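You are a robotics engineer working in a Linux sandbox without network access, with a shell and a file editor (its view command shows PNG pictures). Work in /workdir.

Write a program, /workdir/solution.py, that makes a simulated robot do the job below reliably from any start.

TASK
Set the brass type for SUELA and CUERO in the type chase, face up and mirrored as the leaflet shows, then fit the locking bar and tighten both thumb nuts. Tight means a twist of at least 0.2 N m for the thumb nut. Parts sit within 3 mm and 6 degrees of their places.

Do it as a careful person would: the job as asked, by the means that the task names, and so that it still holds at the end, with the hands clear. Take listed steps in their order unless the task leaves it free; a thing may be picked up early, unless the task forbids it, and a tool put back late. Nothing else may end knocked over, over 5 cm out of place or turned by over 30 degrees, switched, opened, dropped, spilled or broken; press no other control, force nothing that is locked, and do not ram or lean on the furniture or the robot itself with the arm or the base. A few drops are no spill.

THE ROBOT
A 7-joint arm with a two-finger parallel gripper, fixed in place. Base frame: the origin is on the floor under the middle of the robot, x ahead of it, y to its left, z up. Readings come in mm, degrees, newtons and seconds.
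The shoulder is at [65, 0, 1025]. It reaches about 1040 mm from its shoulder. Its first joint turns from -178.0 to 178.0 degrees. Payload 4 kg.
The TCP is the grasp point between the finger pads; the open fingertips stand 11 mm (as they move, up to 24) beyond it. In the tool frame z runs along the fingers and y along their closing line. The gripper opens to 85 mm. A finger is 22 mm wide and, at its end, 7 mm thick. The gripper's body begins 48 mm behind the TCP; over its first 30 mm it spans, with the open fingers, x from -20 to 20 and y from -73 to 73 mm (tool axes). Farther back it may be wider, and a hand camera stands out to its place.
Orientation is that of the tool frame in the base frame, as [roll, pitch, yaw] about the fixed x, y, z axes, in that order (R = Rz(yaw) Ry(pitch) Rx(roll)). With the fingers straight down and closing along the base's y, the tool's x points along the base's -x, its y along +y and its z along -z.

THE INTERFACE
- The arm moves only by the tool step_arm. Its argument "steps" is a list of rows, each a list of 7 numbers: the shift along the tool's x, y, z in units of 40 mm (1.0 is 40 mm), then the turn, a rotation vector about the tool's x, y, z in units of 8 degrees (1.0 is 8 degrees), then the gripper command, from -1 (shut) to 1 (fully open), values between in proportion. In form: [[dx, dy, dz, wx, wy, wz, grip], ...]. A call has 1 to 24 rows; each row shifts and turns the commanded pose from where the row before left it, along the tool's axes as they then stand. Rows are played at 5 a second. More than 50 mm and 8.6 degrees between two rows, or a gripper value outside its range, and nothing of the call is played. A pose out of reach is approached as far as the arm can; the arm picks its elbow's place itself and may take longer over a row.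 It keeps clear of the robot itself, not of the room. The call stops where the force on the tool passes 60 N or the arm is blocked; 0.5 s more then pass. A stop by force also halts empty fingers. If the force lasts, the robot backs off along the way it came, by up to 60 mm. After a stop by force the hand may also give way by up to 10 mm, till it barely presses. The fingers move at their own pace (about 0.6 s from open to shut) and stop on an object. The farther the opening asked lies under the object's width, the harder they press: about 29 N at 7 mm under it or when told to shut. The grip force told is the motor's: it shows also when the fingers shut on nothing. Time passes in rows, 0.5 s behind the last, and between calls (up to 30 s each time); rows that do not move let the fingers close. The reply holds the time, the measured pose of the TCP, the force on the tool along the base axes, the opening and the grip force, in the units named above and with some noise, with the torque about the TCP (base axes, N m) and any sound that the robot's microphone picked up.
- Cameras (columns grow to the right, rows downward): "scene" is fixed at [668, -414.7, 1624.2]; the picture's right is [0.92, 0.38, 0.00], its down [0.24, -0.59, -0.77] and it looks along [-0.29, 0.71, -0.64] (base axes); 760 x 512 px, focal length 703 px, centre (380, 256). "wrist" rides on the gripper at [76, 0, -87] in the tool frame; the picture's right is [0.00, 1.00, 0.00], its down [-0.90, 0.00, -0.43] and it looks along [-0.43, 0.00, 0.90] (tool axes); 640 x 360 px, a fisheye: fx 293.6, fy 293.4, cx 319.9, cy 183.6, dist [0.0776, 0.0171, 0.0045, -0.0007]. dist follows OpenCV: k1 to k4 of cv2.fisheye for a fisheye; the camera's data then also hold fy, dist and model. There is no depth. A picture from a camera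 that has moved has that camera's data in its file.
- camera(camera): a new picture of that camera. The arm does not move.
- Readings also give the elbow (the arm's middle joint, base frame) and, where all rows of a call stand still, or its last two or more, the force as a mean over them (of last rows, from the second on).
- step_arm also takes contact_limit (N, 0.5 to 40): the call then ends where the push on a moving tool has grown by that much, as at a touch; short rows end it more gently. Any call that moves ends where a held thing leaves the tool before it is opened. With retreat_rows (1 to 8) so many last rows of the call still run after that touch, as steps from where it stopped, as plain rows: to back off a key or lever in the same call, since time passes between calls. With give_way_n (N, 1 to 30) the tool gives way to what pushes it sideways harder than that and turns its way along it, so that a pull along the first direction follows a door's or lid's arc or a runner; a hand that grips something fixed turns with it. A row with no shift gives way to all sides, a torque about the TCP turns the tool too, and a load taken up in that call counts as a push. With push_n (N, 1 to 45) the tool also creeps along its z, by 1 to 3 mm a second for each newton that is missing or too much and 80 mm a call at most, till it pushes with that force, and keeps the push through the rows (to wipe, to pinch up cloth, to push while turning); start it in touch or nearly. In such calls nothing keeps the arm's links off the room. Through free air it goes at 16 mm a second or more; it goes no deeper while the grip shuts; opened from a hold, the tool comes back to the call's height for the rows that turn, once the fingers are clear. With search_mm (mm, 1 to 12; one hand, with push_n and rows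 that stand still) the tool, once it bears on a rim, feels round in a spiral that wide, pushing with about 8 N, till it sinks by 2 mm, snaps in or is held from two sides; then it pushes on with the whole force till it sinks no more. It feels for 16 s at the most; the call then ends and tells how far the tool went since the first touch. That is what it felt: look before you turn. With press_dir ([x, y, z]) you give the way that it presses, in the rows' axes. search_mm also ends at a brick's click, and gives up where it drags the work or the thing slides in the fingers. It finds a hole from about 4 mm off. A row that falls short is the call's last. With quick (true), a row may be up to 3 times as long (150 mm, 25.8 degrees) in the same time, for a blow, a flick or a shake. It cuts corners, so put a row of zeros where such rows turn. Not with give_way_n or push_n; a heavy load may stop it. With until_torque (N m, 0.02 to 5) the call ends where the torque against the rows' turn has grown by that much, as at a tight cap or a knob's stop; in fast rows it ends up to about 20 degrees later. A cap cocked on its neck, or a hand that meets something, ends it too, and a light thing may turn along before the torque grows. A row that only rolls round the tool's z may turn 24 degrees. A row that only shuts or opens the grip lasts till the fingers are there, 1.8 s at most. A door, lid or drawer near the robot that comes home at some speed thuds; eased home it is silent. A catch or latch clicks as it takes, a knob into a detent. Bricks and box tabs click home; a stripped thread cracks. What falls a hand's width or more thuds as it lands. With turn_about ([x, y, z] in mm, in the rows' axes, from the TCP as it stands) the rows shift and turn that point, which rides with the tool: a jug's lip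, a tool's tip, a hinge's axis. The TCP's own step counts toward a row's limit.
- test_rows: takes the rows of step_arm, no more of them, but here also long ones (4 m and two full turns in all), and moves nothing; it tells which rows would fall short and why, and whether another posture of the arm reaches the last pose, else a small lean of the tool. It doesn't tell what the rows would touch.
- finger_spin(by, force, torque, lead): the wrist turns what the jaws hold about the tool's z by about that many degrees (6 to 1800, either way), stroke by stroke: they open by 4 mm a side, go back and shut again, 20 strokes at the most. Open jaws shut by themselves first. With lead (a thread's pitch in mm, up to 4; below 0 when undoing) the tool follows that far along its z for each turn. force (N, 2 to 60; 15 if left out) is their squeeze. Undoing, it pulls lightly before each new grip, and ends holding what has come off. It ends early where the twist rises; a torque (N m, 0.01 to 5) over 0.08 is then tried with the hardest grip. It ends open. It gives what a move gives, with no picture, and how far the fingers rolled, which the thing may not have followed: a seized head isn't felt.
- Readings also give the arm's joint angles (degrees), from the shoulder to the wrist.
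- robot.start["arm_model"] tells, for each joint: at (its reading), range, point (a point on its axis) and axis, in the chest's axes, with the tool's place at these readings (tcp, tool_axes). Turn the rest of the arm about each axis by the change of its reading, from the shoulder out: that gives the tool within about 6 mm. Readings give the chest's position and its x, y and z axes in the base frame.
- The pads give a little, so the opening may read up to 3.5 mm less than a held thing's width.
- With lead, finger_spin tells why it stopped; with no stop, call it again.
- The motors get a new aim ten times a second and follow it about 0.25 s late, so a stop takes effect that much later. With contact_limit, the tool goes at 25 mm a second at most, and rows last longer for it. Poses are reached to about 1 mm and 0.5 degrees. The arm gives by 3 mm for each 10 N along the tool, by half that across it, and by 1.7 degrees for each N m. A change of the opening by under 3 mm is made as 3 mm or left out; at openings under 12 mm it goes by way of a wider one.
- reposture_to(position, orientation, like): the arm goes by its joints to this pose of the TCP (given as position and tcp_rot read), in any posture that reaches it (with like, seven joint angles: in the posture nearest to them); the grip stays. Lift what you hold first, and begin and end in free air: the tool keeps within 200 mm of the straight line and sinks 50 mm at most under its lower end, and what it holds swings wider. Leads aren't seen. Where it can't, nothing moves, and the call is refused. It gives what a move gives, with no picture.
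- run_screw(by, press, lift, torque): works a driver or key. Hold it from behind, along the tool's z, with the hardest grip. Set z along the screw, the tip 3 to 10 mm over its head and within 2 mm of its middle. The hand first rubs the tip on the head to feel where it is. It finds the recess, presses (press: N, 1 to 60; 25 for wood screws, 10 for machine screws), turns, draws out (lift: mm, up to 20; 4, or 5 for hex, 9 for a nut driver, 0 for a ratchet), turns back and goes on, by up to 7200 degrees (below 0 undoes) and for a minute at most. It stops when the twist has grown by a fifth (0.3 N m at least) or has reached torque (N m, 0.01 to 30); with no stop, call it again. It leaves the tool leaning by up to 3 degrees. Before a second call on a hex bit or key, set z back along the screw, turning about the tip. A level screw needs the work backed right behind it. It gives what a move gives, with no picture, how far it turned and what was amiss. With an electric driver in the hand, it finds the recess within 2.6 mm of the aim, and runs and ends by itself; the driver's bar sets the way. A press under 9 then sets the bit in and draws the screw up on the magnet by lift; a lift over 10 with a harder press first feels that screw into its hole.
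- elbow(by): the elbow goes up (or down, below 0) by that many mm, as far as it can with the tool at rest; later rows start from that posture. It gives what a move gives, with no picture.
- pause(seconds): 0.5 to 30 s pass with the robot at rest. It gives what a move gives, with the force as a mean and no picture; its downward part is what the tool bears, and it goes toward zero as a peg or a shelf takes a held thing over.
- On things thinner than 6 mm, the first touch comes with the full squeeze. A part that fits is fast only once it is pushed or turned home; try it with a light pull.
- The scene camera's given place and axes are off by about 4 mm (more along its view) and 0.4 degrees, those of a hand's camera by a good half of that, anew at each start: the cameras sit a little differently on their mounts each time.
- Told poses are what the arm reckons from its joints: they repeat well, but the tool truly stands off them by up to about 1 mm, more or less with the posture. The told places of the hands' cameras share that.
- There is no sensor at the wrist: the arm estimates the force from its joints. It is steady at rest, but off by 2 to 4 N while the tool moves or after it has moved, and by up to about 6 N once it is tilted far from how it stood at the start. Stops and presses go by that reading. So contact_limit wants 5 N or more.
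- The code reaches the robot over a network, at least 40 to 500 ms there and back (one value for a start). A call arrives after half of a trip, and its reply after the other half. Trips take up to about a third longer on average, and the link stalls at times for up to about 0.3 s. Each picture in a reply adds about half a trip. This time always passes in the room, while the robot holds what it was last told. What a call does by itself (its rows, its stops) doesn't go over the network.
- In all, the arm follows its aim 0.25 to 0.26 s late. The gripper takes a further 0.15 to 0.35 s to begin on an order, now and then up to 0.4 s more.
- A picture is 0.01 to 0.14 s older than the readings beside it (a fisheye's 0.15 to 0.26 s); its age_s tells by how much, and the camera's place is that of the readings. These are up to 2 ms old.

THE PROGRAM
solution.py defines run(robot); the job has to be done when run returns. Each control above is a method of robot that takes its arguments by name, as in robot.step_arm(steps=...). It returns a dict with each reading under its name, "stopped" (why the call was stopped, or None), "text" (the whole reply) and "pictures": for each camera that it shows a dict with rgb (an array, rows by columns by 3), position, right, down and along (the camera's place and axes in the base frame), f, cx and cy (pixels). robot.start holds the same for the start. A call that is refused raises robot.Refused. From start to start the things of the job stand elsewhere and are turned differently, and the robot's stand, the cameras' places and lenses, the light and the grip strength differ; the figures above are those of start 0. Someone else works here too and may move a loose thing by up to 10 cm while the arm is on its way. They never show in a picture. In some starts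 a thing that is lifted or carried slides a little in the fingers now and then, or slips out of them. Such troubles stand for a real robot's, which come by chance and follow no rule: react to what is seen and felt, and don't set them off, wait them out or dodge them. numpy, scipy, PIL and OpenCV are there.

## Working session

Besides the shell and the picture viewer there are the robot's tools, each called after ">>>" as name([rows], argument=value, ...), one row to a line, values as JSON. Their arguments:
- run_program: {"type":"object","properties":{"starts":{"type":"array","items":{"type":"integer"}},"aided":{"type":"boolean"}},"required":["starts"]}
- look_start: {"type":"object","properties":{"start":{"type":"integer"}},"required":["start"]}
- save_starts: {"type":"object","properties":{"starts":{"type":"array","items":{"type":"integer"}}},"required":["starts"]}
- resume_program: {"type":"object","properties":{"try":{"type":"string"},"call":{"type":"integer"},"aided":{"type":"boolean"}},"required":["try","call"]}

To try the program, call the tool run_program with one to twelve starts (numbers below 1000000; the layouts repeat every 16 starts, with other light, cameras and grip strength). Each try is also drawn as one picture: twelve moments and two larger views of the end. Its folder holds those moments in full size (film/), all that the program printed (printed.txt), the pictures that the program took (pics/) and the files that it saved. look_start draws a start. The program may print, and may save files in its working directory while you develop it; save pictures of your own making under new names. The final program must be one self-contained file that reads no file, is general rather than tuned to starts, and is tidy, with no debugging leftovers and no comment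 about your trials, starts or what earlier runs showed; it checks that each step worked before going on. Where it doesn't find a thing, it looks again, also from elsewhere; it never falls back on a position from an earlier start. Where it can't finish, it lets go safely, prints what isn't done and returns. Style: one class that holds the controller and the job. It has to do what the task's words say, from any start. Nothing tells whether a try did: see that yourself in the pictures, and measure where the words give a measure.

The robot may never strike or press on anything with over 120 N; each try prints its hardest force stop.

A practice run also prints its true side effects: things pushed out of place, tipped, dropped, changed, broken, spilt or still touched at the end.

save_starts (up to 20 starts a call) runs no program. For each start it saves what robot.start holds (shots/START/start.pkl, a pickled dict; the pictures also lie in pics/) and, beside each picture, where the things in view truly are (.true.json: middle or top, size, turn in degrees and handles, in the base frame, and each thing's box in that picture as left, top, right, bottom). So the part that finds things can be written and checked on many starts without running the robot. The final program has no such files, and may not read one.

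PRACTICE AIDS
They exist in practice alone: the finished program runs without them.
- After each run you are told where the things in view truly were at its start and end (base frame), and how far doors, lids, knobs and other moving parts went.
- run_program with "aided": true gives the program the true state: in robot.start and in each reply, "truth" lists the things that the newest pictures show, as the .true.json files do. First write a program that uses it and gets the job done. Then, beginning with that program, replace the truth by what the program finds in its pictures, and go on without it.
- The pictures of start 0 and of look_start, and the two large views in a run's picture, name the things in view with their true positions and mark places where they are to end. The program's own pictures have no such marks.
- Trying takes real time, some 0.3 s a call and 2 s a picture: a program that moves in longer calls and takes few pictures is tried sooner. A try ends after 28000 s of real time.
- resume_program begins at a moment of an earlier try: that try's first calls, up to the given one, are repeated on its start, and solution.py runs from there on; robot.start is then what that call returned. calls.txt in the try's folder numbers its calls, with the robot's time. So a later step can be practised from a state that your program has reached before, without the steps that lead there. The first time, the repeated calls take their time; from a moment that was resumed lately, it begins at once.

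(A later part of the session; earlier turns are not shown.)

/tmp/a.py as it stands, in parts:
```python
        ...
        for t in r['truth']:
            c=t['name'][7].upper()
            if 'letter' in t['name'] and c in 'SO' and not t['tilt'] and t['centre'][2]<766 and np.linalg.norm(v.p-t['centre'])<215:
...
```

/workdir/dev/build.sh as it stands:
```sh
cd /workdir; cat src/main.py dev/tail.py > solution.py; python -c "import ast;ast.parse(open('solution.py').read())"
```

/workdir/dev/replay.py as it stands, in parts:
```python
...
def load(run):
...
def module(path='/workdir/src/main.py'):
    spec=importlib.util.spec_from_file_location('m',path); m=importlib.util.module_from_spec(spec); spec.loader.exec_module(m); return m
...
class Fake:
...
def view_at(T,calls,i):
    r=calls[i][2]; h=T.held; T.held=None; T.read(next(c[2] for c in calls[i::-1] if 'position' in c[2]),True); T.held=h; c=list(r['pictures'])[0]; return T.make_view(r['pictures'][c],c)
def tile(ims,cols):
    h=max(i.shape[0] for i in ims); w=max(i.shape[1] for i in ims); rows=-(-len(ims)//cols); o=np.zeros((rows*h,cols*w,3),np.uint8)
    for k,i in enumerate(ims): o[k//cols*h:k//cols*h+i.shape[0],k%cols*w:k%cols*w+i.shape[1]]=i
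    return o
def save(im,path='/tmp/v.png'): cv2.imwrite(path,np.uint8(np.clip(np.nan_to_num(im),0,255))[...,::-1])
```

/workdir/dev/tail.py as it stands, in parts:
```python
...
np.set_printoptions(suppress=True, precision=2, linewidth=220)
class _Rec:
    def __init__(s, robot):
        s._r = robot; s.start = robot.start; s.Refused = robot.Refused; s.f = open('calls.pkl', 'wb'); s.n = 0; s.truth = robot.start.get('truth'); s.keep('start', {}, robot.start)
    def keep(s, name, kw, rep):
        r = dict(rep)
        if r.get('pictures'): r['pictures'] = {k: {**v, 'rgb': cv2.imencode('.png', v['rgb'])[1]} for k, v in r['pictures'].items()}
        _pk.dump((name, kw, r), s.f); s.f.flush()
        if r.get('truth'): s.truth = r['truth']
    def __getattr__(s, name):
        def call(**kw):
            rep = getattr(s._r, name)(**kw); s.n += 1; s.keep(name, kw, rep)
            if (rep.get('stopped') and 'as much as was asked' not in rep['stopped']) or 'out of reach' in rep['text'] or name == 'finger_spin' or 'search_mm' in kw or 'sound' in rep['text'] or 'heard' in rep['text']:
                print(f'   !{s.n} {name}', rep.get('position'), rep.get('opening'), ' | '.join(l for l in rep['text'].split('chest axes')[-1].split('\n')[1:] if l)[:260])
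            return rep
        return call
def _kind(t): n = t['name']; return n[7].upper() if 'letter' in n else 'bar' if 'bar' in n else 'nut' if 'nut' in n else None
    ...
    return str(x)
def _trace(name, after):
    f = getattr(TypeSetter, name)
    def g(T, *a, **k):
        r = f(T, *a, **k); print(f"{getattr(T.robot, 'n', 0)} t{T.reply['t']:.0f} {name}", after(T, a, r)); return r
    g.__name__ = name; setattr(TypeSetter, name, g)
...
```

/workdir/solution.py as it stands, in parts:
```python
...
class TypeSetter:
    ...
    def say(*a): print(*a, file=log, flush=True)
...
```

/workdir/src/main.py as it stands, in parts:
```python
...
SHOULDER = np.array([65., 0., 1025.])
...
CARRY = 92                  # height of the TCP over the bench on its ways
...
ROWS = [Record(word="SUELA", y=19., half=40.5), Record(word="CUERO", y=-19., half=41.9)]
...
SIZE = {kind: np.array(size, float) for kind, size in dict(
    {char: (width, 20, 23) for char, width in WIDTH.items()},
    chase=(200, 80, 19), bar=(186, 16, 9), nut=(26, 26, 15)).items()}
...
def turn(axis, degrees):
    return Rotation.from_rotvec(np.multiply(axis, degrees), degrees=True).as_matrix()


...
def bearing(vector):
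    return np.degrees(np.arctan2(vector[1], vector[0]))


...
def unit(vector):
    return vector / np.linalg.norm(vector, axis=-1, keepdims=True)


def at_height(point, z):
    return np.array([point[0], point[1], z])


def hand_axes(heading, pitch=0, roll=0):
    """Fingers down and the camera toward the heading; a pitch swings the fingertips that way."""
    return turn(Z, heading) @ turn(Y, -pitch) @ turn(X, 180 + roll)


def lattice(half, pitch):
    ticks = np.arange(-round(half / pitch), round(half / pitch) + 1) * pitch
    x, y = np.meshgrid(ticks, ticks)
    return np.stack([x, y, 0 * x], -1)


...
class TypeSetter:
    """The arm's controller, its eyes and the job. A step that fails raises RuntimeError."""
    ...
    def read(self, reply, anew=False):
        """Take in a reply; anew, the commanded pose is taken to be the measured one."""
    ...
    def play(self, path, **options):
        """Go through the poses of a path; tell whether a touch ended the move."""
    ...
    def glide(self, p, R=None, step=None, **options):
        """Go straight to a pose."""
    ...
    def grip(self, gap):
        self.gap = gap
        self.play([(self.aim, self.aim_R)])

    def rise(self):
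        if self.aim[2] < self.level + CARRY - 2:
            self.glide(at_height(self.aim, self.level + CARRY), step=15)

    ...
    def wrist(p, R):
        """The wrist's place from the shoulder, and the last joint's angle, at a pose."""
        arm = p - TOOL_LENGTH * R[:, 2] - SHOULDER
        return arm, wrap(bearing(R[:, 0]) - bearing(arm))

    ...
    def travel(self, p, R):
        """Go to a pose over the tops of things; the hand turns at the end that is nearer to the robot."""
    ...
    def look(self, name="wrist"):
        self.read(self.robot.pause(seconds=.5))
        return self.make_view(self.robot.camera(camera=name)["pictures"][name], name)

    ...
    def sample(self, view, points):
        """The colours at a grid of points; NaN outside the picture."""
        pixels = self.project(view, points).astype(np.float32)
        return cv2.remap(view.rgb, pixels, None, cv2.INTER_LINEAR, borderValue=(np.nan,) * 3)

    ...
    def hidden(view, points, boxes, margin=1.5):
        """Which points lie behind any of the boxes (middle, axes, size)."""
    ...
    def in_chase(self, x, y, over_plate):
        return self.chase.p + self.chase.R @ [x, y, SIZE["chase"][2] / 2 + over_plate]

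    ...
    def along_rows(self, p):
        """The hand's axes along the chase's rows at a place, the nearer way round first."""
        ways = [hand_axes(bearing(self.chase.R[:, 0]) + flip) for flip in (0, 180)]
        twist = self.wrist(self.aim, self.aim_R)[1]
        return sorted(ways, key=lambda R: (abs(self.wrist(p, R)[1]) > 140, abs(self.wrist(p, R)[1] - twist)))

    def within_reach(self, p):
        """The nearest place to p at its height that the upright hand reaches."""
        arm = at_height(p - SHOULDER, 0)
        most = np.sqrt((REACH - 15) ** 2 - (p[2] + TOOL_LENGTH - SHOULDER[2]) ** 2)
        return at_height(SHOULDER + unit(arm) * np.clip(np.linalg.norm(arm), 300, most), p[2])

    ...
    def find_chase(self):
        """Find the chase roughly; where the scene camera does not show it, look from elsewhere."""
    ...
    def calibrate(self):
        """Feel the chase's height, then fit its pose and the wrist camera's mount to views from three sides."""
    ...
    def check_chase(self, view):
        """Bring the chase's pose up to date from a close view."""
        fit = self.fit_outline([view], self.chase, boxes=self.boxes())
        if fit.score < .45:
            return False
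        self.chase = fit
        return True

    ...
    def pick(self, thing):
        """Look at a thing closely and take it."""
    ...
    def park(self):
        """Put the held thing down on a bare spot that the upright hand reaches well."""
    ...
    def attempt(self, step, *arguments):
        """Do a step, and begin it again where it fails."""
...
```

```bash
cd /workdir && sed -n 420,1000p src/main.py
```

```text
        cells = [points[..., 1] * 10 + 150, points[..., 0] * 10 + 150]
        return ndimage.map_coordinates(self.glyphs[char], cells, order=1, mode="nearest")

    def draw_block(self, block, eye, axes, rays, blur):
        """How much of each ray falls on the stroke, its flank, the block's three near faces and the ground."""
        def cover(corners):
            hull = corners[cv2.convexHull(np.float32(corners), returnPoints=False)[:, 0]]
            normals = (np.roll(hull, -1, 0) - hull)[:, ::-1] * [1, -1]
            normals /= np.linalg.norm(normals, axis=1, keepdims=True) + 1e-9
            return ndtr(((normals * hull).sum(1) - rays[:, :2] @ normals.T).min(1) / blur)

        size = SIZE[block.kind]
        corners = (block.p + (CORNERS * (size - RELIEF * Z) - RELIEF / 2 * Z) @ block.R.T - eye) @ axes
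        corners = corners[:, :2] / corners[:, 2:] * rays[0, 2]
        eye, local = (eye - block.p) @ block.R, rays @ axes.T @ block.R
        facing = abs(eye) > size / 2
        body = cover(corners)
        faces = np.array([cover(corners[CORNERS[:, k] * eye[k] >= 0]) * facing[k] for k in range(3)])
        faces *= body / (faces.sum(0) + 1e-6)
        depths = [self.glyph_distance(block.kind, eye + local * (size[2] / 2 - down - eye[2]) / local[:, 2:])
                  for down in (0, RELIEF / 2, RELIEF)]
        stroke, raised = (ndtr(-depth / blur) * (eye[2] > size[2] / 2) for depth in (depths[0], np.min(depths, 0)))
        return np.column_stack([stroke, raised - stroke, *(faces * (1 - raised)), (1 - body) * (1 - raised)])

    def fit_blocks(self, view, guesses, freedom=ON_LEVEL * [1, 1, 1, 4, 4, 4], boxes=(), face_only=False):
        """Fit guessed blocks to the same patch of a picture, each region with a free colour; the best comes first."""
        middle = np.mean([guess.p for guess in guesses], 0)
        distance, forward = np.linalg.norm(middle - view.p), unit(middle - view.p)
        right = unit(np.cross(view.R[:, 1], forward))
        axes = np.column_stack([right, np.cross(forward, right), forward])
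        pixel = distance / view.focal[0]
        rays = lattice(24, max(pixel, .5)) + distance * Z
        colours, rays = self.sample(view, view.p + rays @ axes.T).reshape(-1, 3), rays.reshape(-1, 3)
        drawings = np.array([self.draw_block(guess, view.p, axes, rays, 2) for guess in guesses])
        inside = drawings[..., [0, 1, 4]].sum(2).max(0) > .5 if face_only else drawings[..., 5].min(0) < .93
        use = inside & np.isfinite(colours[:, 0])
        use &= ~self.hidden(view, view.p + rays @ axes.T, view.fingers + list(boxes), .8)
        if use.sum() < .6 * inside.sum():
            return []
        rays, colours = rays[use], np.sqrt(colours[use] + 4)
        colours -= colours.mean(0)
        colours /= np.linalg.norm(colours)

        def misses(block):
            regions = self.draw_block(block, view.p, axes, rays, max(.95 * pixel, .35))
            regions = np.c_[regions, regions[:, :1] * rays[:, :2] / 10, regions[:, 5:] * rays[:, :2] / 10]
            block.shades = np.linalg.solve(regions.T @ regions + .5 * np.eye(10), regions.T @ colours)
            miss = (colours - regions @ block.shades).ravel()
            block.score = 1 - miss @ miss
            return miss

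        def descend(block):
            miss = misses(block)
            for _ in range(10):
                slopes = np.column_stack([(misses(self.shifted(block, .1 * way)) - miss) / .1 for way in freedom])
                step = -np.linalg.lstsq(slopes, miss, rcond=None)[0].clip(-1.5, 1.5)
                for stride in (2, 1, .4):
                    trial = self.shifted(block, stride * step @ freedom)
                    trial_miss = misses(trial)
                    if trial.score > block.score:
                        block, miss = trial, trial_miss
                        break
                if block is not trial or abs(step).max() < .02:
                    break
            return block

        return sorted((descend(self.shifted(guess, np.zeros(6))) for guess in guesses), key=lambda b: -b.score)

    def guess_type(self, view, spot, radius):
        """Rough poses of the letters that an upright block near a spot may be."""
        grid, face, best = lattice(12 + radius, .7), lattice(9.8, .7), {}
        stencils = {char: np.float32(ndtr(-self.glyph_distance(char, face[:, abs(face[0, :, 0]) <= width / 2]) / .7))
                    for char, width in WIDTH.items()}
        for yaw in range(0, 360, 6):
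            R = turn(Z, yaw)
            red, _, blue = np.nan_to_num(self.sample(view, spot + grid @ R.T)).transpose(2, 0, 1)
            for (cue, patch), char in itertools.product(enumerate((blue, red - .75 * blue)), WIDTH):
                _, score, _, cell = cv2.minMaxLoc(cv2.matchTemplate(patch, stencils[char], cv2.TM_CCOEFF_NORMED))
                if (cue, char) not in best or score > best[cue, char].score:
                    top = spot + R @ grid[tuple(np.add(cell[::-1], np.array(stencils[char].shape) // 2))]
                    best[cue, char] = Record(kind=char, p=top - SIZE[char][2] / 2 * Z, R=R, score=score)
        guesses = []
        for guess in sorted(best.values(), key=lambda guess: -guess.score):
            if len(guesses) < 6 and not any(guess.kind == other.kind and np.linalg.norm(guess.p - other.p) < 2
                                            and guess.R[:, 0] @ other.R[:, 0] > .95 for other in guesses):
                guesses.append(guess)
        for char, swing in (("O", 90), ("A", 120), ("A", -120)):
            guesses += [self.shifted(guess, np.r_[0, 0, 0, 0, 0, swing]) for guess in guesses if guess.kind == char][:1]
        return guesses

    def read_type(self, view, spot, radius=9, expected=()):
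        """The upright letter whose face lies near a spot, or None."""
        fits = self.fit_blocks(view, self.guess_type(view, spot, radius) + list(expected))
        fits = fits and self.fit_blocks(view, fits[:3])
        faces = fits and self.fit_blocks(view, fits[:1], face_only=True)
        if not faces or (faces[0].shades[0] - faces[0].shades[4]).sum() < 0:
            return None
        fits[0].score = (fits[0].score + faces[0].score) / 2
        return fits[0] if fits[0].score > .75 else None

    def brass_spots(self, view, middle, half):
        """The middles of brass-coloured things round a place."""
        grid = at_height(middle, self.level + 12) + lattice(half, 1.5)
        tint = self.tint(view, grid)
        yellow = np.clip(tint[..., 1] - tint[..., 2], 0, .4) * (tint[..., 0] - tint[..., 1] < .4) * (tint[..., 0] > -1.7)
        yellow = cv2.GaussianBlur(np.float32(yellow), (0, 0), 4)
        return grid[(yellow == ndimage.maximum_filter(yellow, 11)) & (yellow > .08)]

    # ------------------------------------------------------------------ finding the work

    def in_chase(self, x, y, over_plate):
        return self.chase.p + self.chase.R @ [x, y, SIZE["chase"][2] / 2 + over_plate]

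    def boxes(self):
        """The boxes of what is held and of the parts in the chase."""
        boxes = [(self.chase.p + self.chase.R @ part.p, self.chase.R, SIZE[part.kind]) for part in self.fitted]
        if self.held:
            boxes.append((self.p + self.R @ self.held.p, self.R @ self.held.R, SIZE[self.held.kind]))
        return boxes

    def along_rows(self, p):
        """The hand's axes along the chase's rows at a place, the nearer way round first."""
        ways = [hand_axes(bearing(self.chase.R[:, 0]) + flip) for flip in (0, 180)]
        twist = self.wrist(self.aim, self.aim_R)[1]
        return sorted(ways, key=lambda R: (abs(self.wrist(p, R)[1]) > 140, abs(self.wrist(p, R)[1] - twist)))

    def within_reach(self, p):
        """The nearest place to p at its height that the upright hand reaches."""
        arm = at_height(p - SHOULDER, 0)
        most = np.sqrt((REACH - 15) ** 2 - (p[2] + TOOL_LENGTH - SHOULDER[2]) ** 2)
        return at_height(SHOULDER + unit(arm) * np.clip(np.linalg.norm(arm), 300, most), p[2])

    def spot_chase(self, view):
        """The chase anywhere in a picture, or None."""
        middle = view.p + view.R[:, 2] * (self.level - view.p[2]) / view.R[2, 2]
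        self.chase = self.chase or Record(p=middle, R=np.eye(3))
        fit = self.fit_outline([view], self.search_outline(view, "chase", middle, 450)[0], (6, 4, 3, 2))
        return fit if fit.score > .35 else None

    def find_chase(self):
        """Find the chase roughly; where the scene camera does not show it, look from elsewhere."""
        view = self.make_view(self.robot.start["pictures"]["scene"], "scene")
        found = self.spot_chase(view)
        for swing in (35, -70, 35):
            if found:
                break
            spin = turn(Z, swing)
            self.travel(SHOULDER + spin @ (self.aim - SHOULDER), hand_axes(bearing(self.aim - SHOULDER) + swing))
            view = self.look("scene")
            found = self.spot_chase(view) or self.spot_chase(self.look())
        if not found:
            raise RuntimeError("the chase was not found")
        self.chase, self.map_middle, self.back, self.bench = found, found.p, found.R[:, 1], False
        self.map_bench(view)

    def locate_chase(self):
        """Look at the chase from well above, wherever it has got to."""
        for attempt in range(4):
            above = self.within_reach(self.in_chase(0, 0, 170))
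            self.travel(above, self.along_rows(above)[attempt % 2])
            view = self.look()
            fits = [self.fit_outline([view], guess, (8, 6, 4, 2, 2), boxes=self.boxes()[len(self.fitted):])
                    for guess in self.search_outline(view, "chase", self.chase.p, 250, 2)]
            best = max(fits, key=lambda fit: fit.score)
            if best.score > .35:
                self.chase = best
                return view
            self.chase = self.spot_chase(self.look("scene")) or self.chase
        raise RuntimeError("the chase was not found again")

    def calibrate(self):
        """Feel the chase's height, then fit its pose and the wrist camera's mount to views from three sides."""
        high = self.locate_chase()
        with_height = np.vstack([ON_LEVEL, np.eye(6)[2]])
        self.chase = self.fit_outline([high], self.chase, (8, 4, 2, 2), with_height)
        twist, first = self.wrist(self.aim, self.aim_R)[1], bearing(self.aim_R[:, 0])
        views = []
        for swing, shift in ((0, (-45, 20)), (0, (25, -20)), (90, (-20, 30)), (180, (25, -20)), (180, (-45, 20))):
            R = hand_axes(first - np.sign(twist) * swing)
            self.travel(self.in_chase(0, 0, 78) + R[:, :2] @ shift, R)
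            views.append(self.look())
        self.gap = 0
        self.travel(self.in_chase(0, 0, TIP + 14), R)
        if not self.feel(self.in_chase(0, 0, TIP - 12), limit=5):
            raise RuntimeError("the chase was not felt")
        self.level = self.p[2] - TIP - SIZE["chase"][2]
        self.chase.p = at_height(self.chase.p, self.level + SIZE["chase"][2] / 2)
        self.rise()
        fit = self.fit_outline(views, self.chase, (12, 8, 6, 4, 2, 2), calibrate=True)
        if fit.score < .5:
            raise RuntimeError("the views of the chase disagree")
        self.chase, self.mount = fit, fit.mount

    def check_chase(self, view):
        """Bring the chase's pose up to date from a close view."""
        fit = self.fit_outline([view], self.chase, boxes=self.boxes())
        if fit.score < .45:
            return False
        self.chase = fit
        return True

    def scan(self, view):
        """The loose parts in a view from above."""
        self.map_bench(view)
        middle, found = view.p + view.R[:, 2] * (self.level - view.p[2]) / view.R[2, 2], []
        for spot in self.brass_spots(view, middle, 380):
            if unit(view.p - spot)[2] > .65 and self.overhang(spot)[0] < 25:
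                found.append(self.read_type(view, spot + (view.p - spot) * 11 / (view.p - spot)[2]))
        for kind, count, least in (("bar", 3, .6), ("nut", 5, .5)):
            for guess in self.search_outline(view, kind, middle, 380, count):
                fit = self.fit_outline([view], guess, (4, 2, 2))
                found.append(fit if fit.score > least else None)
        found = [thing for thing in found if thing and self.overhang(thing.p)[0] < 25
                 and (abs((thing.p - self.chase.p) @ self.chase.R) > SIZE["chase"] / 2)[:2].any()]
        for thing in found:
            thing.clearness = thing.score + unit(view.p - thing.p)[2]
        return found

    def survey(self, close=False):
        """List the loose parts anew, from places high over the bench or, closely, from more and lower ones."""
        self.rise()
        self.grip(85)
        R = self.along_rows(self.chase.p)[close]
        way = np.sign(R[:, 0] @ self.chase.R[:, 0])
        places = [(way * x, 0) for x in (-270, -110, 50, 210)]
        if close:
            places = [(way * x, y) for y, order in ((-130, 1), (60, -1)) for x in range(-310, 260, 110)[::order]]
        found = []
        for x, y in places:
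            self.travel(self.within_reach(at_height(self.in_chase(x, y, 0), self.level + (160 if close else 230))), R)
            found += self.scan(self.look())
        self.loose = []
        for thing in sorted(found, key=lambda thing: -thing.clearness):
            if all(np.linalg.norm(thing.p - other.p) > (60 if thing.kind == other.kind == "bar" else 14)
                   for other in self.loose):
                self.loose.append(thing)

    # ------------------------------------------------------------------ taking and putting down

    def clearance(self, p, R, gap, thing):
        """The least distance from the open fingers at a pose to the other things."""
        edge = itertools.product((-11, -4, 4, 11), (-gap / 2 - 7, -gap / 2, gap / 2, gap / 2 + 7), (TIP, TIP - 12))
        points = p + np.array(list(edge)) @ R.T
        handle = (self.in_chase(0, -83, -8), self.chase.R, np.array([18, 86, 20]))
        boxes = [(other.p, other.R, SIZE[other.kind]) for other in self.loose + [self.chase] if other is not thing]
        return min((abs((points - middle) @ axes) - size / 2).max(1).min() for middle, axes, size in boxes + [handle])

    def grasp_pose(self, thing, heading, pitch, roll):
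        """The hand's pose for a grasp, and whether the thing can go to the chase in it."""
        size, R = SIZE[thing.kind], hand_axes(heading, pitch, roll)
        flat = hand_axes(heading)
        width = 26 if thing.kind == "nut" else abs(flat[:, 1] @ thing.R) @ size
        final = pitch == 0 and (thing.kind == "nut" or abs(flat[:, 1] @ thing.R[:, 1]) > .9)
        lowest = 11 * abs(R[2, 0]) + (width / 2 + 13) * abs(R[2, 1]) + {"bar": 2}.get(thing.kind, 4)
        middle = thing.p
        if final and thing.kind in WIDTH:
            # The fingers stay over the pocket's rim, and behind the side that will meet the last letter set.
            lowest = max(lowest, 12)
            middle = thing.p - thing.R[:, 0] * (12.5 - size[0] / 2)
< truncated lines 260-265 >
....get(thing.kind, 90)
        twist, options = self.wrist(self.aim, self.aim_R)[1], []
        for swing, pitch, roll in itertools.product(range(0, 360, step), (0, 20, 28, 36, 44, 50), (0, -4, 4, -8, 8)):
            grasp = self.grasp_pose(thing, first + swing, pitch, roll)
            if not self.reachable(grasp.p, grasp.R):
                continue
            grasp.final &= thing.kind == "nut" or self.reachable(self.chase.p, self.chase.R @ thing.R.T @ grasp.R)
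            sides = grasp.p + np.array([[96, 0, -87], [0, 60, -60], [0, -60, -60]]) @ grasp.R.T
            grasp.cost = (30 * (not grasp.final) + .3 * pitch + .2 * roll ** 2
                          + abs(self.wrist(grasp.p, grasp.R)[1] - twist) / 100
                          + 3 * max(0, self.overhang(sides).max() - 25)
                          + 20 * max(0, 3 - self.clearance(grasp.p, grasp.R, grasp.width + 9, thing)))
            options.append(grasp)
        if not options:
            raise RuntimeError(f"{thing.kind} is out of reach")
        return min(options, key=lambda grasp: grasp.cost)

    def recognise(self, view, thing):
        """What a close view shows at a thing's place, or None."""
        if thing.kind in WIDTH:
            return self.read_type(view, thing.p + SIZE[thing.kind][2] / 2 * Z, 12, [thing])
        fit = self.fit_outline([view], thing, (12, 8, 4, 2, 2))
        return fit if fit.score > .5 else None

    def choose(self, kind):
        """The loose part of a kind that is easiest to take; look for one if none is known."""
        for close in (None, False, True):
            if close is not None:
                self.survey(close)
            known = [thing for thing in self.loose if thing.kind == kind]
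            if known:
                return min(known, key=lambda thing: self.plan_grasp(thing).cost + 1000 * max(0, .88 - thing.score))
        raise RuntimeError(f"no {kind} was found")

    def pick(self, thing):
        """Look at a thing closely and take it."""
        for _ in range(3):
            grasp = self.plan_grasp(thing)
            self.gap = grasp.width + 18
            self.travel(grasp.p - 55 * grasp.R[:, 2], grasp.R)
            seen = self.recognise(self.look(), thing)
            if not seen:
                self.loose = [other for other in self.loose if other is not thing]
                raise RuntimeError(f"{thing.kind} is not where it was seen")
            if seen.kind in "SO" and seen.R[:, 0] @ thing.R[:, 0] < 0:
                seen.R = seen.R @ turn(Z, 180)
            seen.R = thing.R if seen.kind == "nut" else seen.R
            swing = wrap(bearing(seen.R[:, 0]) - bearing(thing.R[:, 0]))
            steady = np.linalg.norm(seen.p - thing.p) < 8 and abs(swing) < 10
            kind, thing.kind, thing.p, thing.R = thing.kind, seen.kind, seen.p, seen.R
            if kind != seen.kind:
                raise RuntimeError(f"what was taken for {kind} is {seen.kind}")
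            if steady:
                break
        else:
            raise RuntimeError(f"{thing.kind} does not keep its place")
        heading, pitch, roll = grasp.angles
        final, grasp = grasp.final, self.grasp_pose(thing, heading + swing, pitch, roll)
        self.gap = grasp.width + 9
        self.glide(grasp.p - 28 * grasp.R[:, 2], grasp.R, step=10)
        if self.feel(grasp.p, step=3, limit=9) and np.linalg.norm(self.p - grasp.p) > 2.5:
            self.loose = []
            raise RuntimeError(f"the fingers met something on their way round {thing.kind}")
        self.grip(0)
        if abs(self.reply["opening"] - grasp.width) > 2.5:
            self.grip(grasp.width + 9)
            self.loose = []
            raise RuntimeError(f"the fingers missed {thing.kind}")
        square = hand_axes(heading + swing, pitch)
        self.loose = [other for other in self.loose if other is not thing]
        self.held = Record(kind=thing.kind, p=(thing.p - self.p) @ self.R * [1, 0, 1], R=square.T @ thing.R,
                           width=grasp.width, final=final)

    def hand_for(self, p, R):
        """The hand's pose that puts the held thing at a pose."""
        hand = R @ self.held.R.T
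        return p - hand @ self.held.p, hand

    def let_go(self):
        width, self.held = self.held.width, None
        self.grip(width + 8)
        self.rise()

    def park(self):
        """Put the held thing down on a bare spot that the upright hand reaches well."""
        self.rise()
        room = 2.5 * ndimage.distance_transform_edt(self.bare_bench(self.look("scene")))
        held, size = self.held, SIZE[self.held.kind]
        here = self.aim + self.aim_R @ held.p
        level = hand_axes(bearing(self.aim_R[:, 0]), np.degrees(np.arcsin(self.aim_R[2, 0]))) @ held.R
        height = abs(level[2]) @ size / 2
        options = []
        for p in (at_height(self.map_middle, self.level + height) + lattice(330, 15)).reshape(-1, 3):
            for extra in (0, -25, 25, -50, 50):
                R = turn(Z, bearing(p - SHOULDER) - bearing(here - SHOULDER) + extra) @ level
                spine = p + np.outer(np.linspace(-.5, .5, 7) * size[0], R[:, 0])
                space = self.on_map(room, spine).min()
                if space > 20 and 340 < np.hypot(*(p - SHOULDER)[:2]) < 660 and self.reachable(*self.hand_for(p, R)):
                    cost = np.linalg.norm(p - here) + abs(extra) + 20 * max(0, 50 - space)
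                    options.append((cost + 3 * max(0, (p - self.map_middle) @ self.back - 60), p, R))
        if not options:
            raise RuntimeError(f"there is no room to put {held.kind} down")
        _, p, R = min(options, key=lambda option: option[0])
        goal, hand = self.hand_for(p, R)
        self.glide(at_height(goal, self.level + CARRY), hand)
        self.glide(goal + 30 * Z, step=12)
        self.feel(goal - 6 * Z, step=2)
        self.let_go()
        self.loose.append(Record(kind=held.kind, p=p, R=R, score=1))

    def fetch(self, kind):
        """Take a part in a grasp fit for the chase, by way of a nearer spot if need be."""
        thing = self.choose(kind)
        for _ in range(4):
            self.pick(thing)
            if self.held.final:
                return
            self.park()
            thing = self.loose[-1]
        raise RuntimeError(f"{kind} could not be taken upright")

    # ------------------------------------------------------------------ the job

    def held_for(self, x, y, bottom, swing=0):
        """The hand's pose with the held part at a place in the chase, its underside that far over the plate."""
        middle = self.in_chase(x, y, bottom + SIZE[self.held.kind][2] / 2)
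        return self.hand_for(middle, self.chase.R @ turn(Z, swing))

    def underside(self):
        """How far the held part's underside is over the plate."""
        return (self.p + self.R @ self.held.p)[2] - SIZE[self.held.kind][2] / 2 - self.in_chase(0, 0, 0)[2]

    def hover(self, x, y, bottom, swing=0):
        """Bring the held part over a place in the chase, and see where the chase is now."""
        for _ in range(3):
            self.travel(*self.held_for(x, y, max(bottom, 34), swing))
            view = self.look()
            if self.check_chase(view):
                return view
            self.locate_chase()
        raise RuntimeError("the chase is not where it was seen")

    def lower(self, x, y, rim, bottom, swing=0):
        """Lower the held part to just over a rim, aim anew and go on down; tell whether it touched."""
        p, R = self.held_for(x, y, rim + 1.5, swing)
        if self.feel(p, R):
            return True
        return self.feel(self.held_for(x, y, bottom, swing)[0] + at_height(p - self.p, 0), step=1.2)

    def check_letter(self, view):
        """See how the letter sits in the fingers."""
        block = Record(kind=self.held.kind, p=self.p + self.R @ self.held.p, R=self.R @ self.held.R)
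        freedom = np.array([[*self.R[:, 0], 0, 0, 0], [0, 0, 0, *4 * self.R[:, 1]]])
        fits = self.fit_blocks(view, [block], freedom)
        if fits:
            return (fits[0].p - block.p) @ self.R[:, 0], turn_between(block.R, fits[0].R)[1], fits[0].score

    def set_letter(self, row, char):
        """Set the next letter of a row: into the pocket, along it up to its neighbour, and down."""
        before = [part for part in self.fitted if part.row is row]
        half = WIDTH[char] / 2
        end = before[-1].p[0] - WIDTH[before[-1].kind] / 2 if before else row.half
        packed = row.half - sum(WIDTH[part.kind] for part in before) - half
        last = len(before) == len(row.word) - 1
        entry = end - half - min(4, (end + row.half) / 2 - half)
        self.fetch(char)
        self.check_letter(self.look())
        seen = self.check_letter(self.hover(entry - 5, row.y, 0))
        if seen:
            self.held.p[0] += seen[0]
        self.glide(*self.held_for(entry, row.y, 23), step=6)
        for along, across in np.add((0, self.drift), ((0, 0), (0, .6), (0, -.6), (-.8, 0), (.8, 0), (0, 1.2), (0, -1.2))):
            touched = self.lower(entry + along, row.y + across, 0, 1.5 - POCKET_DEPTH)
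            if not touched or self.underside() < -3:
                self.drift = across
                break
            self.glide(self.aim + 4 * Z, step=4)
        else:
            raise RuntimeError(f"{char} does not go into its pocket")
        place = entry + along if last else packed
        if not last:
            self.glide(self.held_for(place, row.y + across, 1.2 - POCKET_DEPTH)[0], step=1.5)
        self.feel(self.aim - (self.underside() + POCKET_DEPTH + 1.5) * Z, step=1, limit=5)
        self.let_go()
        view = self.look()
        self.check_chase(view)
        block = Record(kind=char, p=self.in_chase(place, row.y, SIZE[char][2] / 2 - POCKET_DEPTH), R=self.chase.R)
        fits = self.fit_blocks(view, [block], face_only=True)
        seen = fits[0] if fits else block
        self.fitted.append(Record(kind=char, row=row, p=(seen.p - self.chase.p) @ self.chase.R))

    def press_on(self, x):
        """The height over the plate at which the shut fingers touch, between the rows."""
        p = self.in_chase(x, 0, TIP)
        R = self.along_rows(p)[0]
        self.gap = 0
        self.travel(p + 26 * Z, R)
        self.feel(p + 5 * Z)
        height = self.p[2] - p[2]
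        self.rise()
        return height

    def fit_bar(self):
        """Thread the bar on both studs and let it down between the rows."""
        self.fetch("bar")
        swing = 0 if (self.held.R.T @ X)[0] * self.along_rows(self.chase.p)[0][:, 0] @ self.chase.R[:, 0] > 0 else 180
        view = self.hover(0, 0, STUD_HEIGHT + 10, swing)
        bar = Record(kind="bar", p=self.p + self.R @ self.held.p, R=self.R @ self.held.R)
        freedom = np.array([[*self.R[:, 0], 0, 0, 0], [0, 0, 0, *self.R[:, 1]], [*self.R[:, 2], 0, 0, 0]])
        fit = self.fit_outline([view], bar, (10, 6, 4, 2, 2), freedom)
        if fit.score > .5:
            self.held.p, self.held.R = (fit.p - self.p) @ self.R, self.R.T @ fit.R
        lowest = SIZE["S"][2] - POCKET_DEPTH + 1 - (self.held.p[2] + SIZE["bar"][2] / 2 - TIP)
        self.glide(*self.held_for(0, 0, STUD_HEIGHT + 6, swing), step=6)
        for along, across in ((0, 0), (0, 1), (0, -1), (1, 0), (-1, 0)):
            if not self.lower(along, across, STUD_HEIGHT, lowest, swing) or self.underside() < STUD_HEIGHT - 4:
                break
            self.glide(self.aim + 4 * Z, step=4)
        else:
            raise RuntimeError("the bar does not go onto its studs")
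        self.let_go()
        heights = [self.press_on(x) for x in (-58, 58)]
        if max(heights) > SIZE["bar"][2] + 2.5:
            raise RuntimeError("the bar does not lie on the plate")
        self.fitted.append(Record(kind="bar", row=None, p=(SIZE["chase"] + SIZE["bar"]) * Z / 2))

    def fit_nut(self, x):
        """Put a thumb nut on a stud and spin it down until it is tight."""
        self.fetch("nut")
        hand = self.along_rows(self.in_chase(x, 0, 0))[0]
        self.held.R = hand.T @ self.chase.R
        view = self.hover(x - 35 * hand[:, 0] @ self.chase.R[:, 0], 0, STUD_HEIGHT + 10)
        nut = Record(kind="nut", p=self.p + self.R @ self.held.p, R=self.R @ self.held.R)
        fit = self.fit_outline([view], nut, freedom=np.array([[*self.R[:, 0], 0, 0, 0]]))
        print("nut in hand", (fit.p - nut.p) @ self.R, fit.score)
        self.glide(*self.held_for(x, 0, STUD_HEIGHT + 12), step=12)
        self.glide(*self.held_for(x, 0, STUD_HEIGHT + 6), step=6)
        self.lower(x, 0, STUD_HEIGHT, STUD_HEIGHT - 10)
        if self.underside() > STUD_HEIGHT - 3:
            self.play([(self.aim, self.aim_R)] * 3, push_n=8, search_mm=3)
        if self.underside() > STUD_HEIGHT - 3:
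            raise RuntimeError("the nut does not go onto its stud")
        self.held = None
        for _ in range(8):
            self.read(self.robot.finger_spin(by=1800, lead=1., torque=TWIST), anew=True)
            self.gap = self.reply["opening"]
            if "torque asked" in (self.reply["stopped"] or ""):
                break
            if self.gap < 20:
                raise RuntimeError("the nut came off its stud")
        else:
            raise RuntimeError("the nut does not get tight")
        self.rise()
        self.fitted.append(Record(kind="nut", row=None, p=np.array([x, 0, 26.])))

    def attempt(self, step, *arguments):
        """Do a step, and begin it again where it fails."""
        for tries_left in range(5, -1, -1):
            try:
                return step(*arguments)
            except (RuntimeError, self.robot.Refused) as trouble:
                print(f"{step.__name__}: {trouble}")
                if not tries_left:
                    raise
                self.free_hand()

    def free_hand(self):
        """Put down whatever is held and get clear of the bench."""
        try:
            self.rise()
            if self.held:
                self.park()
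        except (RuntimeError, self.robot.Refused) as trouble:
            print(f"while freeing the hand: {trouble}")

    def work(self):
        steps = [("finding the chase", self.find_chase), ("measuring the chase", self.calibrate)]
        steps += [(f"{char} of {row.word}", self.set_letter, row, char) for row in ROWS for char in row.word]
        steps += [("the locking bar", self.fit_bar)]
        steps += [(f"the {name} thumb nut", self.fit_nut, x) for name, x in (("first", STUD_X), ("second", -STUD_X))]
        try:
            while steps:
                self.attempt(*steps[0][1:])
                steps.pop(0)
        except (RuntimeError, self.robot.Refused):
            self.free_hand()
        self.glide(self.within_reach(at_height(self.aim, max(self.aim[2], self.level + 200))))
        print("Not done: " + ", ".join(step[0] for step in steps) if steps else "The job is done.")


def run(robot):
    TypeSetter(robot).work()
```

```bash
cd /workdir && sed -n 676,690p src/main.py; ls runs; cat dev/exp_carry.py; nproc; free -g; ls runs/013* | head; ls shots | head -30
```

```text
            # The fingers stay over the pocket's rim, and behind the side that will meet the last letter set.
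            lowest = max(lowest, 12)
            middle = thing.p - thing.R[:, 0] * (12.5 - size[0] / 2)
        p = middle + R[:, 2] * ((lowest - size[2] / 2) / R[2, 2] - TIP)
        return Record(p=p, R=R, width=width, final=final, angles=(heading, pitch, roll))

    def plan_grasp(self, thing):
        """The best grasp that the arm reaches and that keeps clear of other things."""
        first, step = bearing(thing.R[:, 0]), {"nut": 15, "bar": 180}.get(thing.kind, 90)
        twist, options = self.wrist(self.aim, self.aim_R)[1], []
        for swing, pitch, roll in itertools.product(range(0, 360, step), (0, 20, 28, 36, 44, 50), (0, -4, 4, -8, 8)):
            grasp = self.grasp_pose(thing, first + swing, pitch, roll)
            if not self.reachable(grasp.p, grasp.R):
                continue
            grasp.final &= thing.kind == "nut" or self.reachable(self.chase.p, self.chase.R @ thing.R.T @ grasp.R)
002_start1
003_start0
004_start9
005_start9
006_start1
006_start14
006_start8
007_start7
008_start7
009_start7
010_start7
011_start7
012_start0
012_start1
012_start2
012_start3
013_start10
013_start11
013_start12
013_start13
013_start2
013_start4
013_start5
013_start6
014_start12
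014_start13
014_start2

np.set_printoptions(suppress=True, precision=1, linewidth=200)
def run(robot):
    T = TypeSetter(robot); T.level = 740; log = open('log.txt', 'w')
    known = {}; raw = T.read; S = Record(phase='')
    def say(*a): print(*a, file=log, flush=True)
    def read(reply, anew=False):
        for i, t in enumerate(reply.get('truth') or []):
            if 'letter' not in t['name']: continue
            k = known.get(i)
            if k and not (T.held and T.held.name == i) and np.linalg.norm(np.subtract(k['centre'], t['centre'])) > 4:
                say('  moved', t['name'], k['centre'], '->', t['centre'], 'tilt', t.get('tilt'), 'tcp', reply['position'], 't', reply['t'])
            known[i] = t
        if T.held:
            t = known[T.held.name]; R = Rotation.from_euler("xyz", reply["tcp_rot"], degrees=True).as_matrix()
            inh = (np.array(t['centre']) - reply['position']) @ R
            if np.linalg.norm(inh - T.held.last) > 2.2 or abs(t.get('tilt', 0) - T.held.tilt) > 3:
                say('  slide', t['name'], T.held.last, '->', inh, 'tilt', t.get('tilt'), 'open', reply['opening'], 'z', reply['position'][2], 't', round(reply['t'] - T.held.t, 1), S.phase)
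            T.held.last, T.held.tilt = inh, t.get('tilt', 0)
        raw(reply, anew)
    T.read = read; read(robot.start); n = 0
    for rep in range(5):
      for name in list(known):
        c = known[name]['name'][7]
        if c in 'mt': continue
        try:
            for _ in range(2):
                t = known[name]; thing = Record(kind=c.upper(), p=np.array(t['centre'], float) - [0, 0, .5], R=turn(Z, t['yaw']))
                gs = [T.grasp_pose(thing, t['yaw'] + f, 0, 0) for f in (0, 180)] if T.chase else None
                if gs is None: T.chase = Record(p=np.array([400, 400, 750.]), R=np.eye(3)); gs = [T.grasp_pose(thing, t['yaw'] + f, 0, 0) for f in (0, 180)]
                gs = [g for g in gs if T.reachable(g.p, g.R) and not t.get('tilt') and abs(t['centre'][2] - 752) < 2]
                if not gs: break
                g = min(gs, key=lambda g: abs(T.wrist(g.p, g.R)[1] - T.wrist(T.aim, T.aim_R)[1]))
                T.gap = 30; T.travel(g.p + 50 * Z, g.R)
            if not gs: continue
            n += 1; ask = 0 if (n + rep) % 2 else 18
            T.glide(g.p, step=10); T.grip(ask)
            inh = (thing.p - T.p) @ T.R; F = T.reply['finger_force']
            T.held = Record(kind=thing.kind, name=name, p=inh, R=T.R.T @ thing.R, width=23, last=inh, tilt=0, t=T.reply['t'])
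            say('#', n, c, 'ask', ask, 'F', F, 'open', T.reply['opening'], 't', T.reply['t'])
            far = at_height(g.p - 120 * unit(g.p - SHOULDER), 832)
            S.phase = 'rise'; T.rise(); S.phase = 'out'; T.glide(far); S.phase = 'pause'; T.read(robot.pause(seconds=5))
            S.phase = 'back'; T.glide(at_height(g.p, T.aim[2]))
            S.phase = 'down'; T.glide(g.p + 12 * Z, step=15); S.phase = 'feel'; T.feel(g.p - 1 * Z, step=3); T.held = None; known.pop(name); T.grip(30); T.rise()
        except RuntimeError as e:
            T.held = None; T.read(robot.pause(seconds=1)); t = known[name]
            say(' ', e, 'ask', ask, 'from', T.p, 'rests', t['centre'], 'tilt', t.get('tilt'), 'dist', round(np.hypot(*(t['centre'] - T.p)[:2])))
2
               total        used        free      shared  buff/cache   available
Mem:               3           0           3           0           0           3
Swap:              0           0           0
runs/013_start10:
film
film.png
log.txt
pics
printed.txt
solution.py

runs/013_start11:
calls.txt
0
1
10
11
12
13
14
15
2
3
4
5
6
7
8
9
```

View /workdir/start0/pics/000_scene.png

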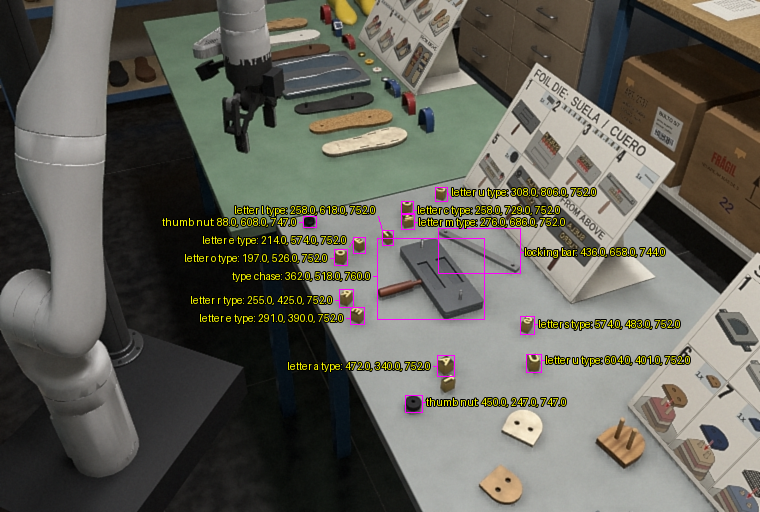

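```bash
cd /workdir && cat /tmp/a.py; sed -i "s/t\['name'\]\[7\]/(t['name']+'        ')[7]/g" /tmp/a.py; timeout 500 python /tmp/a.py
```

```text
import sys,re; sys.path.insert(0,'/workdir/dev')
from replay import *
m=module(); R_=m.Record
acc={'S':[],'O':[]}; sides=[]
for run in ['011','012_start0','012_start1','012_start2','012_start3']:
    calls=load(run); d=glob.glob(f'/workdir/runs/{run}*')[0]
    T=m.TypeSetter(Fake(calls)); l=[x for x in open(d+'/printed.txt') if 'calibrate' in x][0]
    T.mount=np.array([float(x) for x in re.search(r'mount \[(.*)\]',l).group(1).split()])
    print([t for t in calls[-1][2]['truth'] if 'nut' in t['name']][:1])
    for i,(n,k,r) in enumerate(calls):
        if n!='camera' or k['camera']!='wrist': continue
        v=view_at(T,calls,i)
        for t in r['truth']:
            c=t['name'][7].upper()
            if 'letter' in t['name'] and c in 'SO' and not t['tilt'] and t['centre'][2]<766 and np.linalg.norm(v.p-t['centre'])<215:
                b=R_(kind=c,p=np.array(t['centre'])-[0,0,.5],R=m.turn(m.Z,t['yaw']))
                f=T.fit_blocks(v,[b],face_only=True)
                if f and f[0].score>.8:
                    f=f[0]; g=T.sample(v,f.p+(m.lattice(11,.1)+[0,0,11.5])@f.R.T)[::-1].mean(2)
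                    if np.isfinite(g).all(): acc[c].append((g-g.mean())/g.std())
                    e=(v.p-f.p)@f.R
                    if abs(e[1])/np.linalg.norm(e)>.4 and t['centre'][2]<755:
                        s=np.sign(e[1]); L=m.lattice(13,.2); pts=f.p+np.stack([L[...,0]*-s,0*L[...,0]+s*10,-L[...,1]],-1)@f.R.T
                        im=np.uint8(np.nan_to_num(T.sample(v,pts))).copy(); cv2.putText(im,f'{c}{int(s)}',(2,12),0,.45,(255,0,0)); sides.append(im)
ims=[]
for c in 'SO':
    a=np.mean(acc[c],0); print(c,len(acc[c])); ims+=[np.dstack([128+60*a]*3),np.dstack([128+150*(a-a[::-1,::-1])]*3)]
top=tile([np.uint8(np.clip(i,0,255)) for i in ims],4); bot=tile(sides[:21],7)
save(tile([top,bot],1))
[{'name': 'thumb nut', 'centre': [449.0, 421.0, 775.0], 'size': [26.0, 26.0, 15.0], 'yaw': 110.0, 'tilt': 0, 'foot_top_z': [768.0, 783.0]}]
[{'name': 'thumb nut', 'centre': [336.0, 605.0, 775.0], 'size': [26.0, 26.0, 15.0], 'yaw': -40.0, 'tilt': 0, 'foot_top_z': [768.0, 783.0]}]
[{'name': 'thumb nut', 'centre': [336.0, 534.0, 775.0], 'size': [26.0, 26.0, 15.0], 'yaw': 79.0, 'tilt': 0, 'foot_top_z': [768.0, 783.0]}]
[{'name': 'thumb nut', 'centre': [144.0, 490.0, 747.0], 'size': [26.0, 26.0, 15.0], 'yaw': -127.0, 'tilt': 0, 'foot_top_z': [740.0, 755.0]}]
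[{'name': 'thumb nut', 'centre': [407.0, 393.0, 775.0], 'size': [26.0, 26.0, 15.0], 'yaw': -13.0, 'tilt': 0, 'foot_top_z': [768.0, 783.0]}]
S 84
O 30
```

View /tmp/v.png

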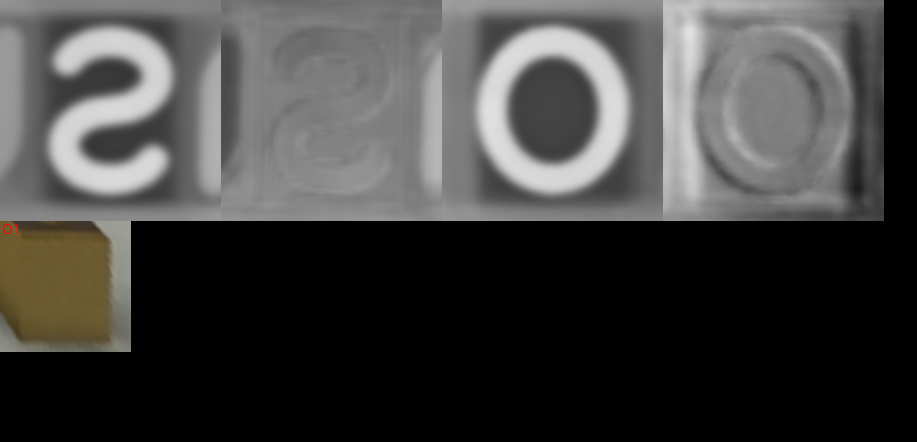

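```bash
cd /workdir && cat > /tmp/a.py <<'E'
import sys,re; sys.path.insert(0,'/workdir/dev')
from replay import *
m=module(); R_=m.Record
sides={1:[],-1:[]}
for run in ['011','012_start0','012_start1','012_start2','012_start3']:
    calls=load(run); d=glob.glob(f'/workdir/runs/{run}*')[0]
    T=m.TypeSetter(Fake(calls)); l=[x for x in open(d+'/printed.txt') if 'calibrate' in x][0]
    T.mount=np.array([float(x) for x in re.search(r'mount \[(.*)\]',l).group(1).split()])
    for i,(n,k,r) in enumerate(calls):
        if n!='camera' or k['camera']!='wrist': continue
        v=view_at(T,calls,i)
        for t in r['truth']:
            if 'letter' not in t['name']: continue
            c=t['name'][7].upper()
            if not t['tilt'] and t['centre'][2]<755 and np.linalg.norm(v.p-t['centre'])<300:
                f=R_(kind=c,p=np.array(t['centre'])-[0,0,.5],R=m.turn(m.Z,t['yaw']))
                e=(v.p-f.p)@f.R
                if abs(e[1])/np.linalg.norm(e)>.5:
                    s=np.sign(e[1]); L=m.lattice(13,.25); pts=f.p+np.stack([L[...,0]*-s,0*L[...,0]+s*10,-L[...,1]],-1)@f.R.T
                    im=T.sample(v,pts)
                    if not np.isfinite(im).all() or T.hidden(v,pts,v.fingers).any(): continue
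                    im=np.uint8(im).copy(); cv2.putText(im,f'{c}{int(s)}',(2,12),0,.45,(255,0,0)); sides[int(s)].append((c not in 'SO',np.linalg.norm(e)**2/abs(e[1]),im))
ims=[]
for s in (1,-1):
    L=sorted(sides[s],key=lambda x:x[1]); ims+=[x[2] for x in L[:9]]+[x[2] for x in L if not x[0]][:9]
save(tile(ims,9))
E
timeout 500 python /tmp/a.py
```

```text
(no output)
```

View /tmp/v.png

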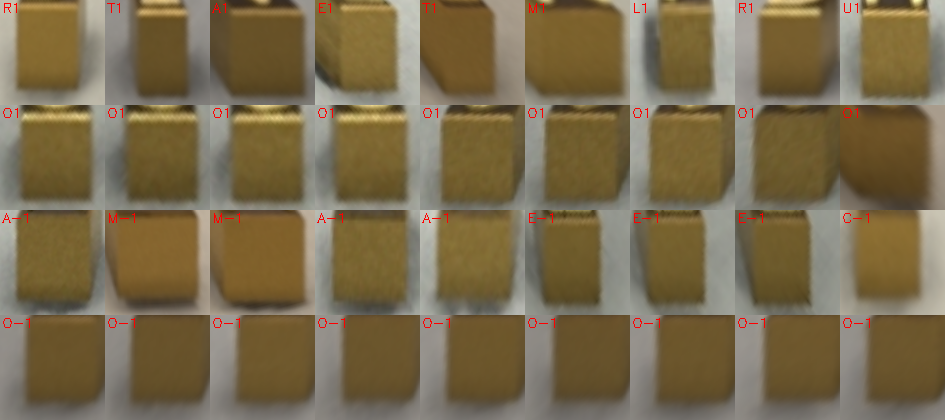

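```bash
cd /workdir && cp src/main.py src/main_v1.py && python - <<'E'
s=open('dev/tail.py').read()
s=s.replace("class _Rec:","_log = open('log.txt', 'w')\ndef say(*a): print(*a, file=_log, flush=True)\nclass _Rec:",1)
s=s.replace("print(f'   !","say(f'   !").replace('print(f"{getattr','say(f"{getattr')
s=s.replace("def _trace(name, after):\n","def _trace(name, after):\n    if not hasattr(TypeSetter, name): return\n")
open('dev/tail.py','w').write(s)
E
cat > dev/exp_drop.py <<'E'

def run(robot):
    T = TypeSetter(_Rec(robot)); rng = np.random.default_rng(int(abs(T.p[0] * 10 + T.reply['joint angles'][0] * 77)))
    T.find_chase(); T.calibrate()
    known = {}
    def things():
        T.look('scene'); return T.robot.truth
    for row, chars in zip(ROWS, ('SU', 'C')):
        for c in chars:
            try: T.attempt(T.set_letter, row, c)
            except RuntimeError as e: say('x', e)
    meta = dict(mount=T.mount, level=T.level, chase=T.chase, fitted=T.fitted, drops=[], white=T.white)
    done = []
    order = list('ELAUERO') + ['nut', 'M', 'nut', 'T', 'bar', 'nut', 'bar', 'nut', 'bar']
    for kind in order:
        try:
            T.gap = 85; T.travel(T.within_reach(T.in_chase(0, 0, 200)), T.along_rows(T.chase.p)[0]); T.look(); tr = T.robot.truth
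            tr = tr + [t for t in things() if not any(np.linalg.norm(np.subtract(t['centre'], u['centre'])) < 3 for u in tr)]
            T.loose = [Record(kind=_kind(t), p=np.array(t['centre'], float) - [0, 0, .4], R=turn(Z, t['yaw']), score=1, t=t) for t in tr if _kind(t)]
            c = [t for t in T.loose if t.kind == kind and t.t['tilt'] in (0, 180) and abs(t.p[2] - T.level - SIZE[kind][2] / 2) < 2]
            if not c: continue
            T.pick(c[rng.integers(len(c))]); T.rise()
            if not T.held.final: T.park(); T.pick(T.loose[-1]); T.rise()
            over = rng.random() < .6
            goal = T.in_chase(rng.uniform(-45, 45), rng.choice([-19, 19]), 0) if over else T.in_chase(rng.uniform(-200, 200), rng.uniform(-90, 90), 0)
            goal = T.within_reach(at_height(goal, T.level + CARRY))
            d = unit(goal - T.aim); T.glide(goal - 20 * d, hand_axes(bearing(T.aim_R[:, 0]))); w = T.held.width; T.held = None; T.gap = w + 12
            v = rng.choice([2, 8, 15])
            T.play([(T.aim + d * v * k, T.aim_R @ turn(Z, k * 3)) for k in range(1, 5)]); drop = T.p
            T.gap = 85; T.glide(T.aim + 110 * Z); T.look(); first = T.robot.n
            new = [t for t in T.robot.truth if _kind(t) == kind and not any(np.linalg.norm(np.subtract(t['centre'], u['centre'])) < 3 for u in tr)]
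            if not new: say('lost', kind); continue
            t = new[0]; spot = np.array(t['centre']) + np.r_[rng.normal(0, 4, 2), 0]; idx = []
            for flip in sorted((-90, 90), key=lambda f: abs(f + 180 * 0 - T.wrist(T.aim, T.aim_R)[1])):
                R = hand_axes(bearing(spot - SHOULDER) + flip)
                for side in (-85, 85):
                    T.travel(T.within_reach(at_height(spot + R[:, 1] * side, T.level + CARRY)), R); T.look(); idx.append(T.robot.n)
            say('DROP', kind, 'over' if over else 'bench', v, t, np.round((t['centre'] - T.chase.p) @ T.chase.R))
            T.check_chase(T.look()); meta['drops'].append(dict(kind=kind, truth=t, spot=spot, views=idx, first=first, chase=T.chase))
            _pk.dump(meta, open('meta.pkl', 'wb'))
        except (RuntimeError, robot.Refused) as e:
            say('x', kind, e); T.held = None; T.grip(40); T.rise()
E
cat src/main.py dev/tail.py dev/exp_drop.py > solution.py; python -c "import ast;ast.parse(open('solution.py').read())"
```

```text
(no output)
```

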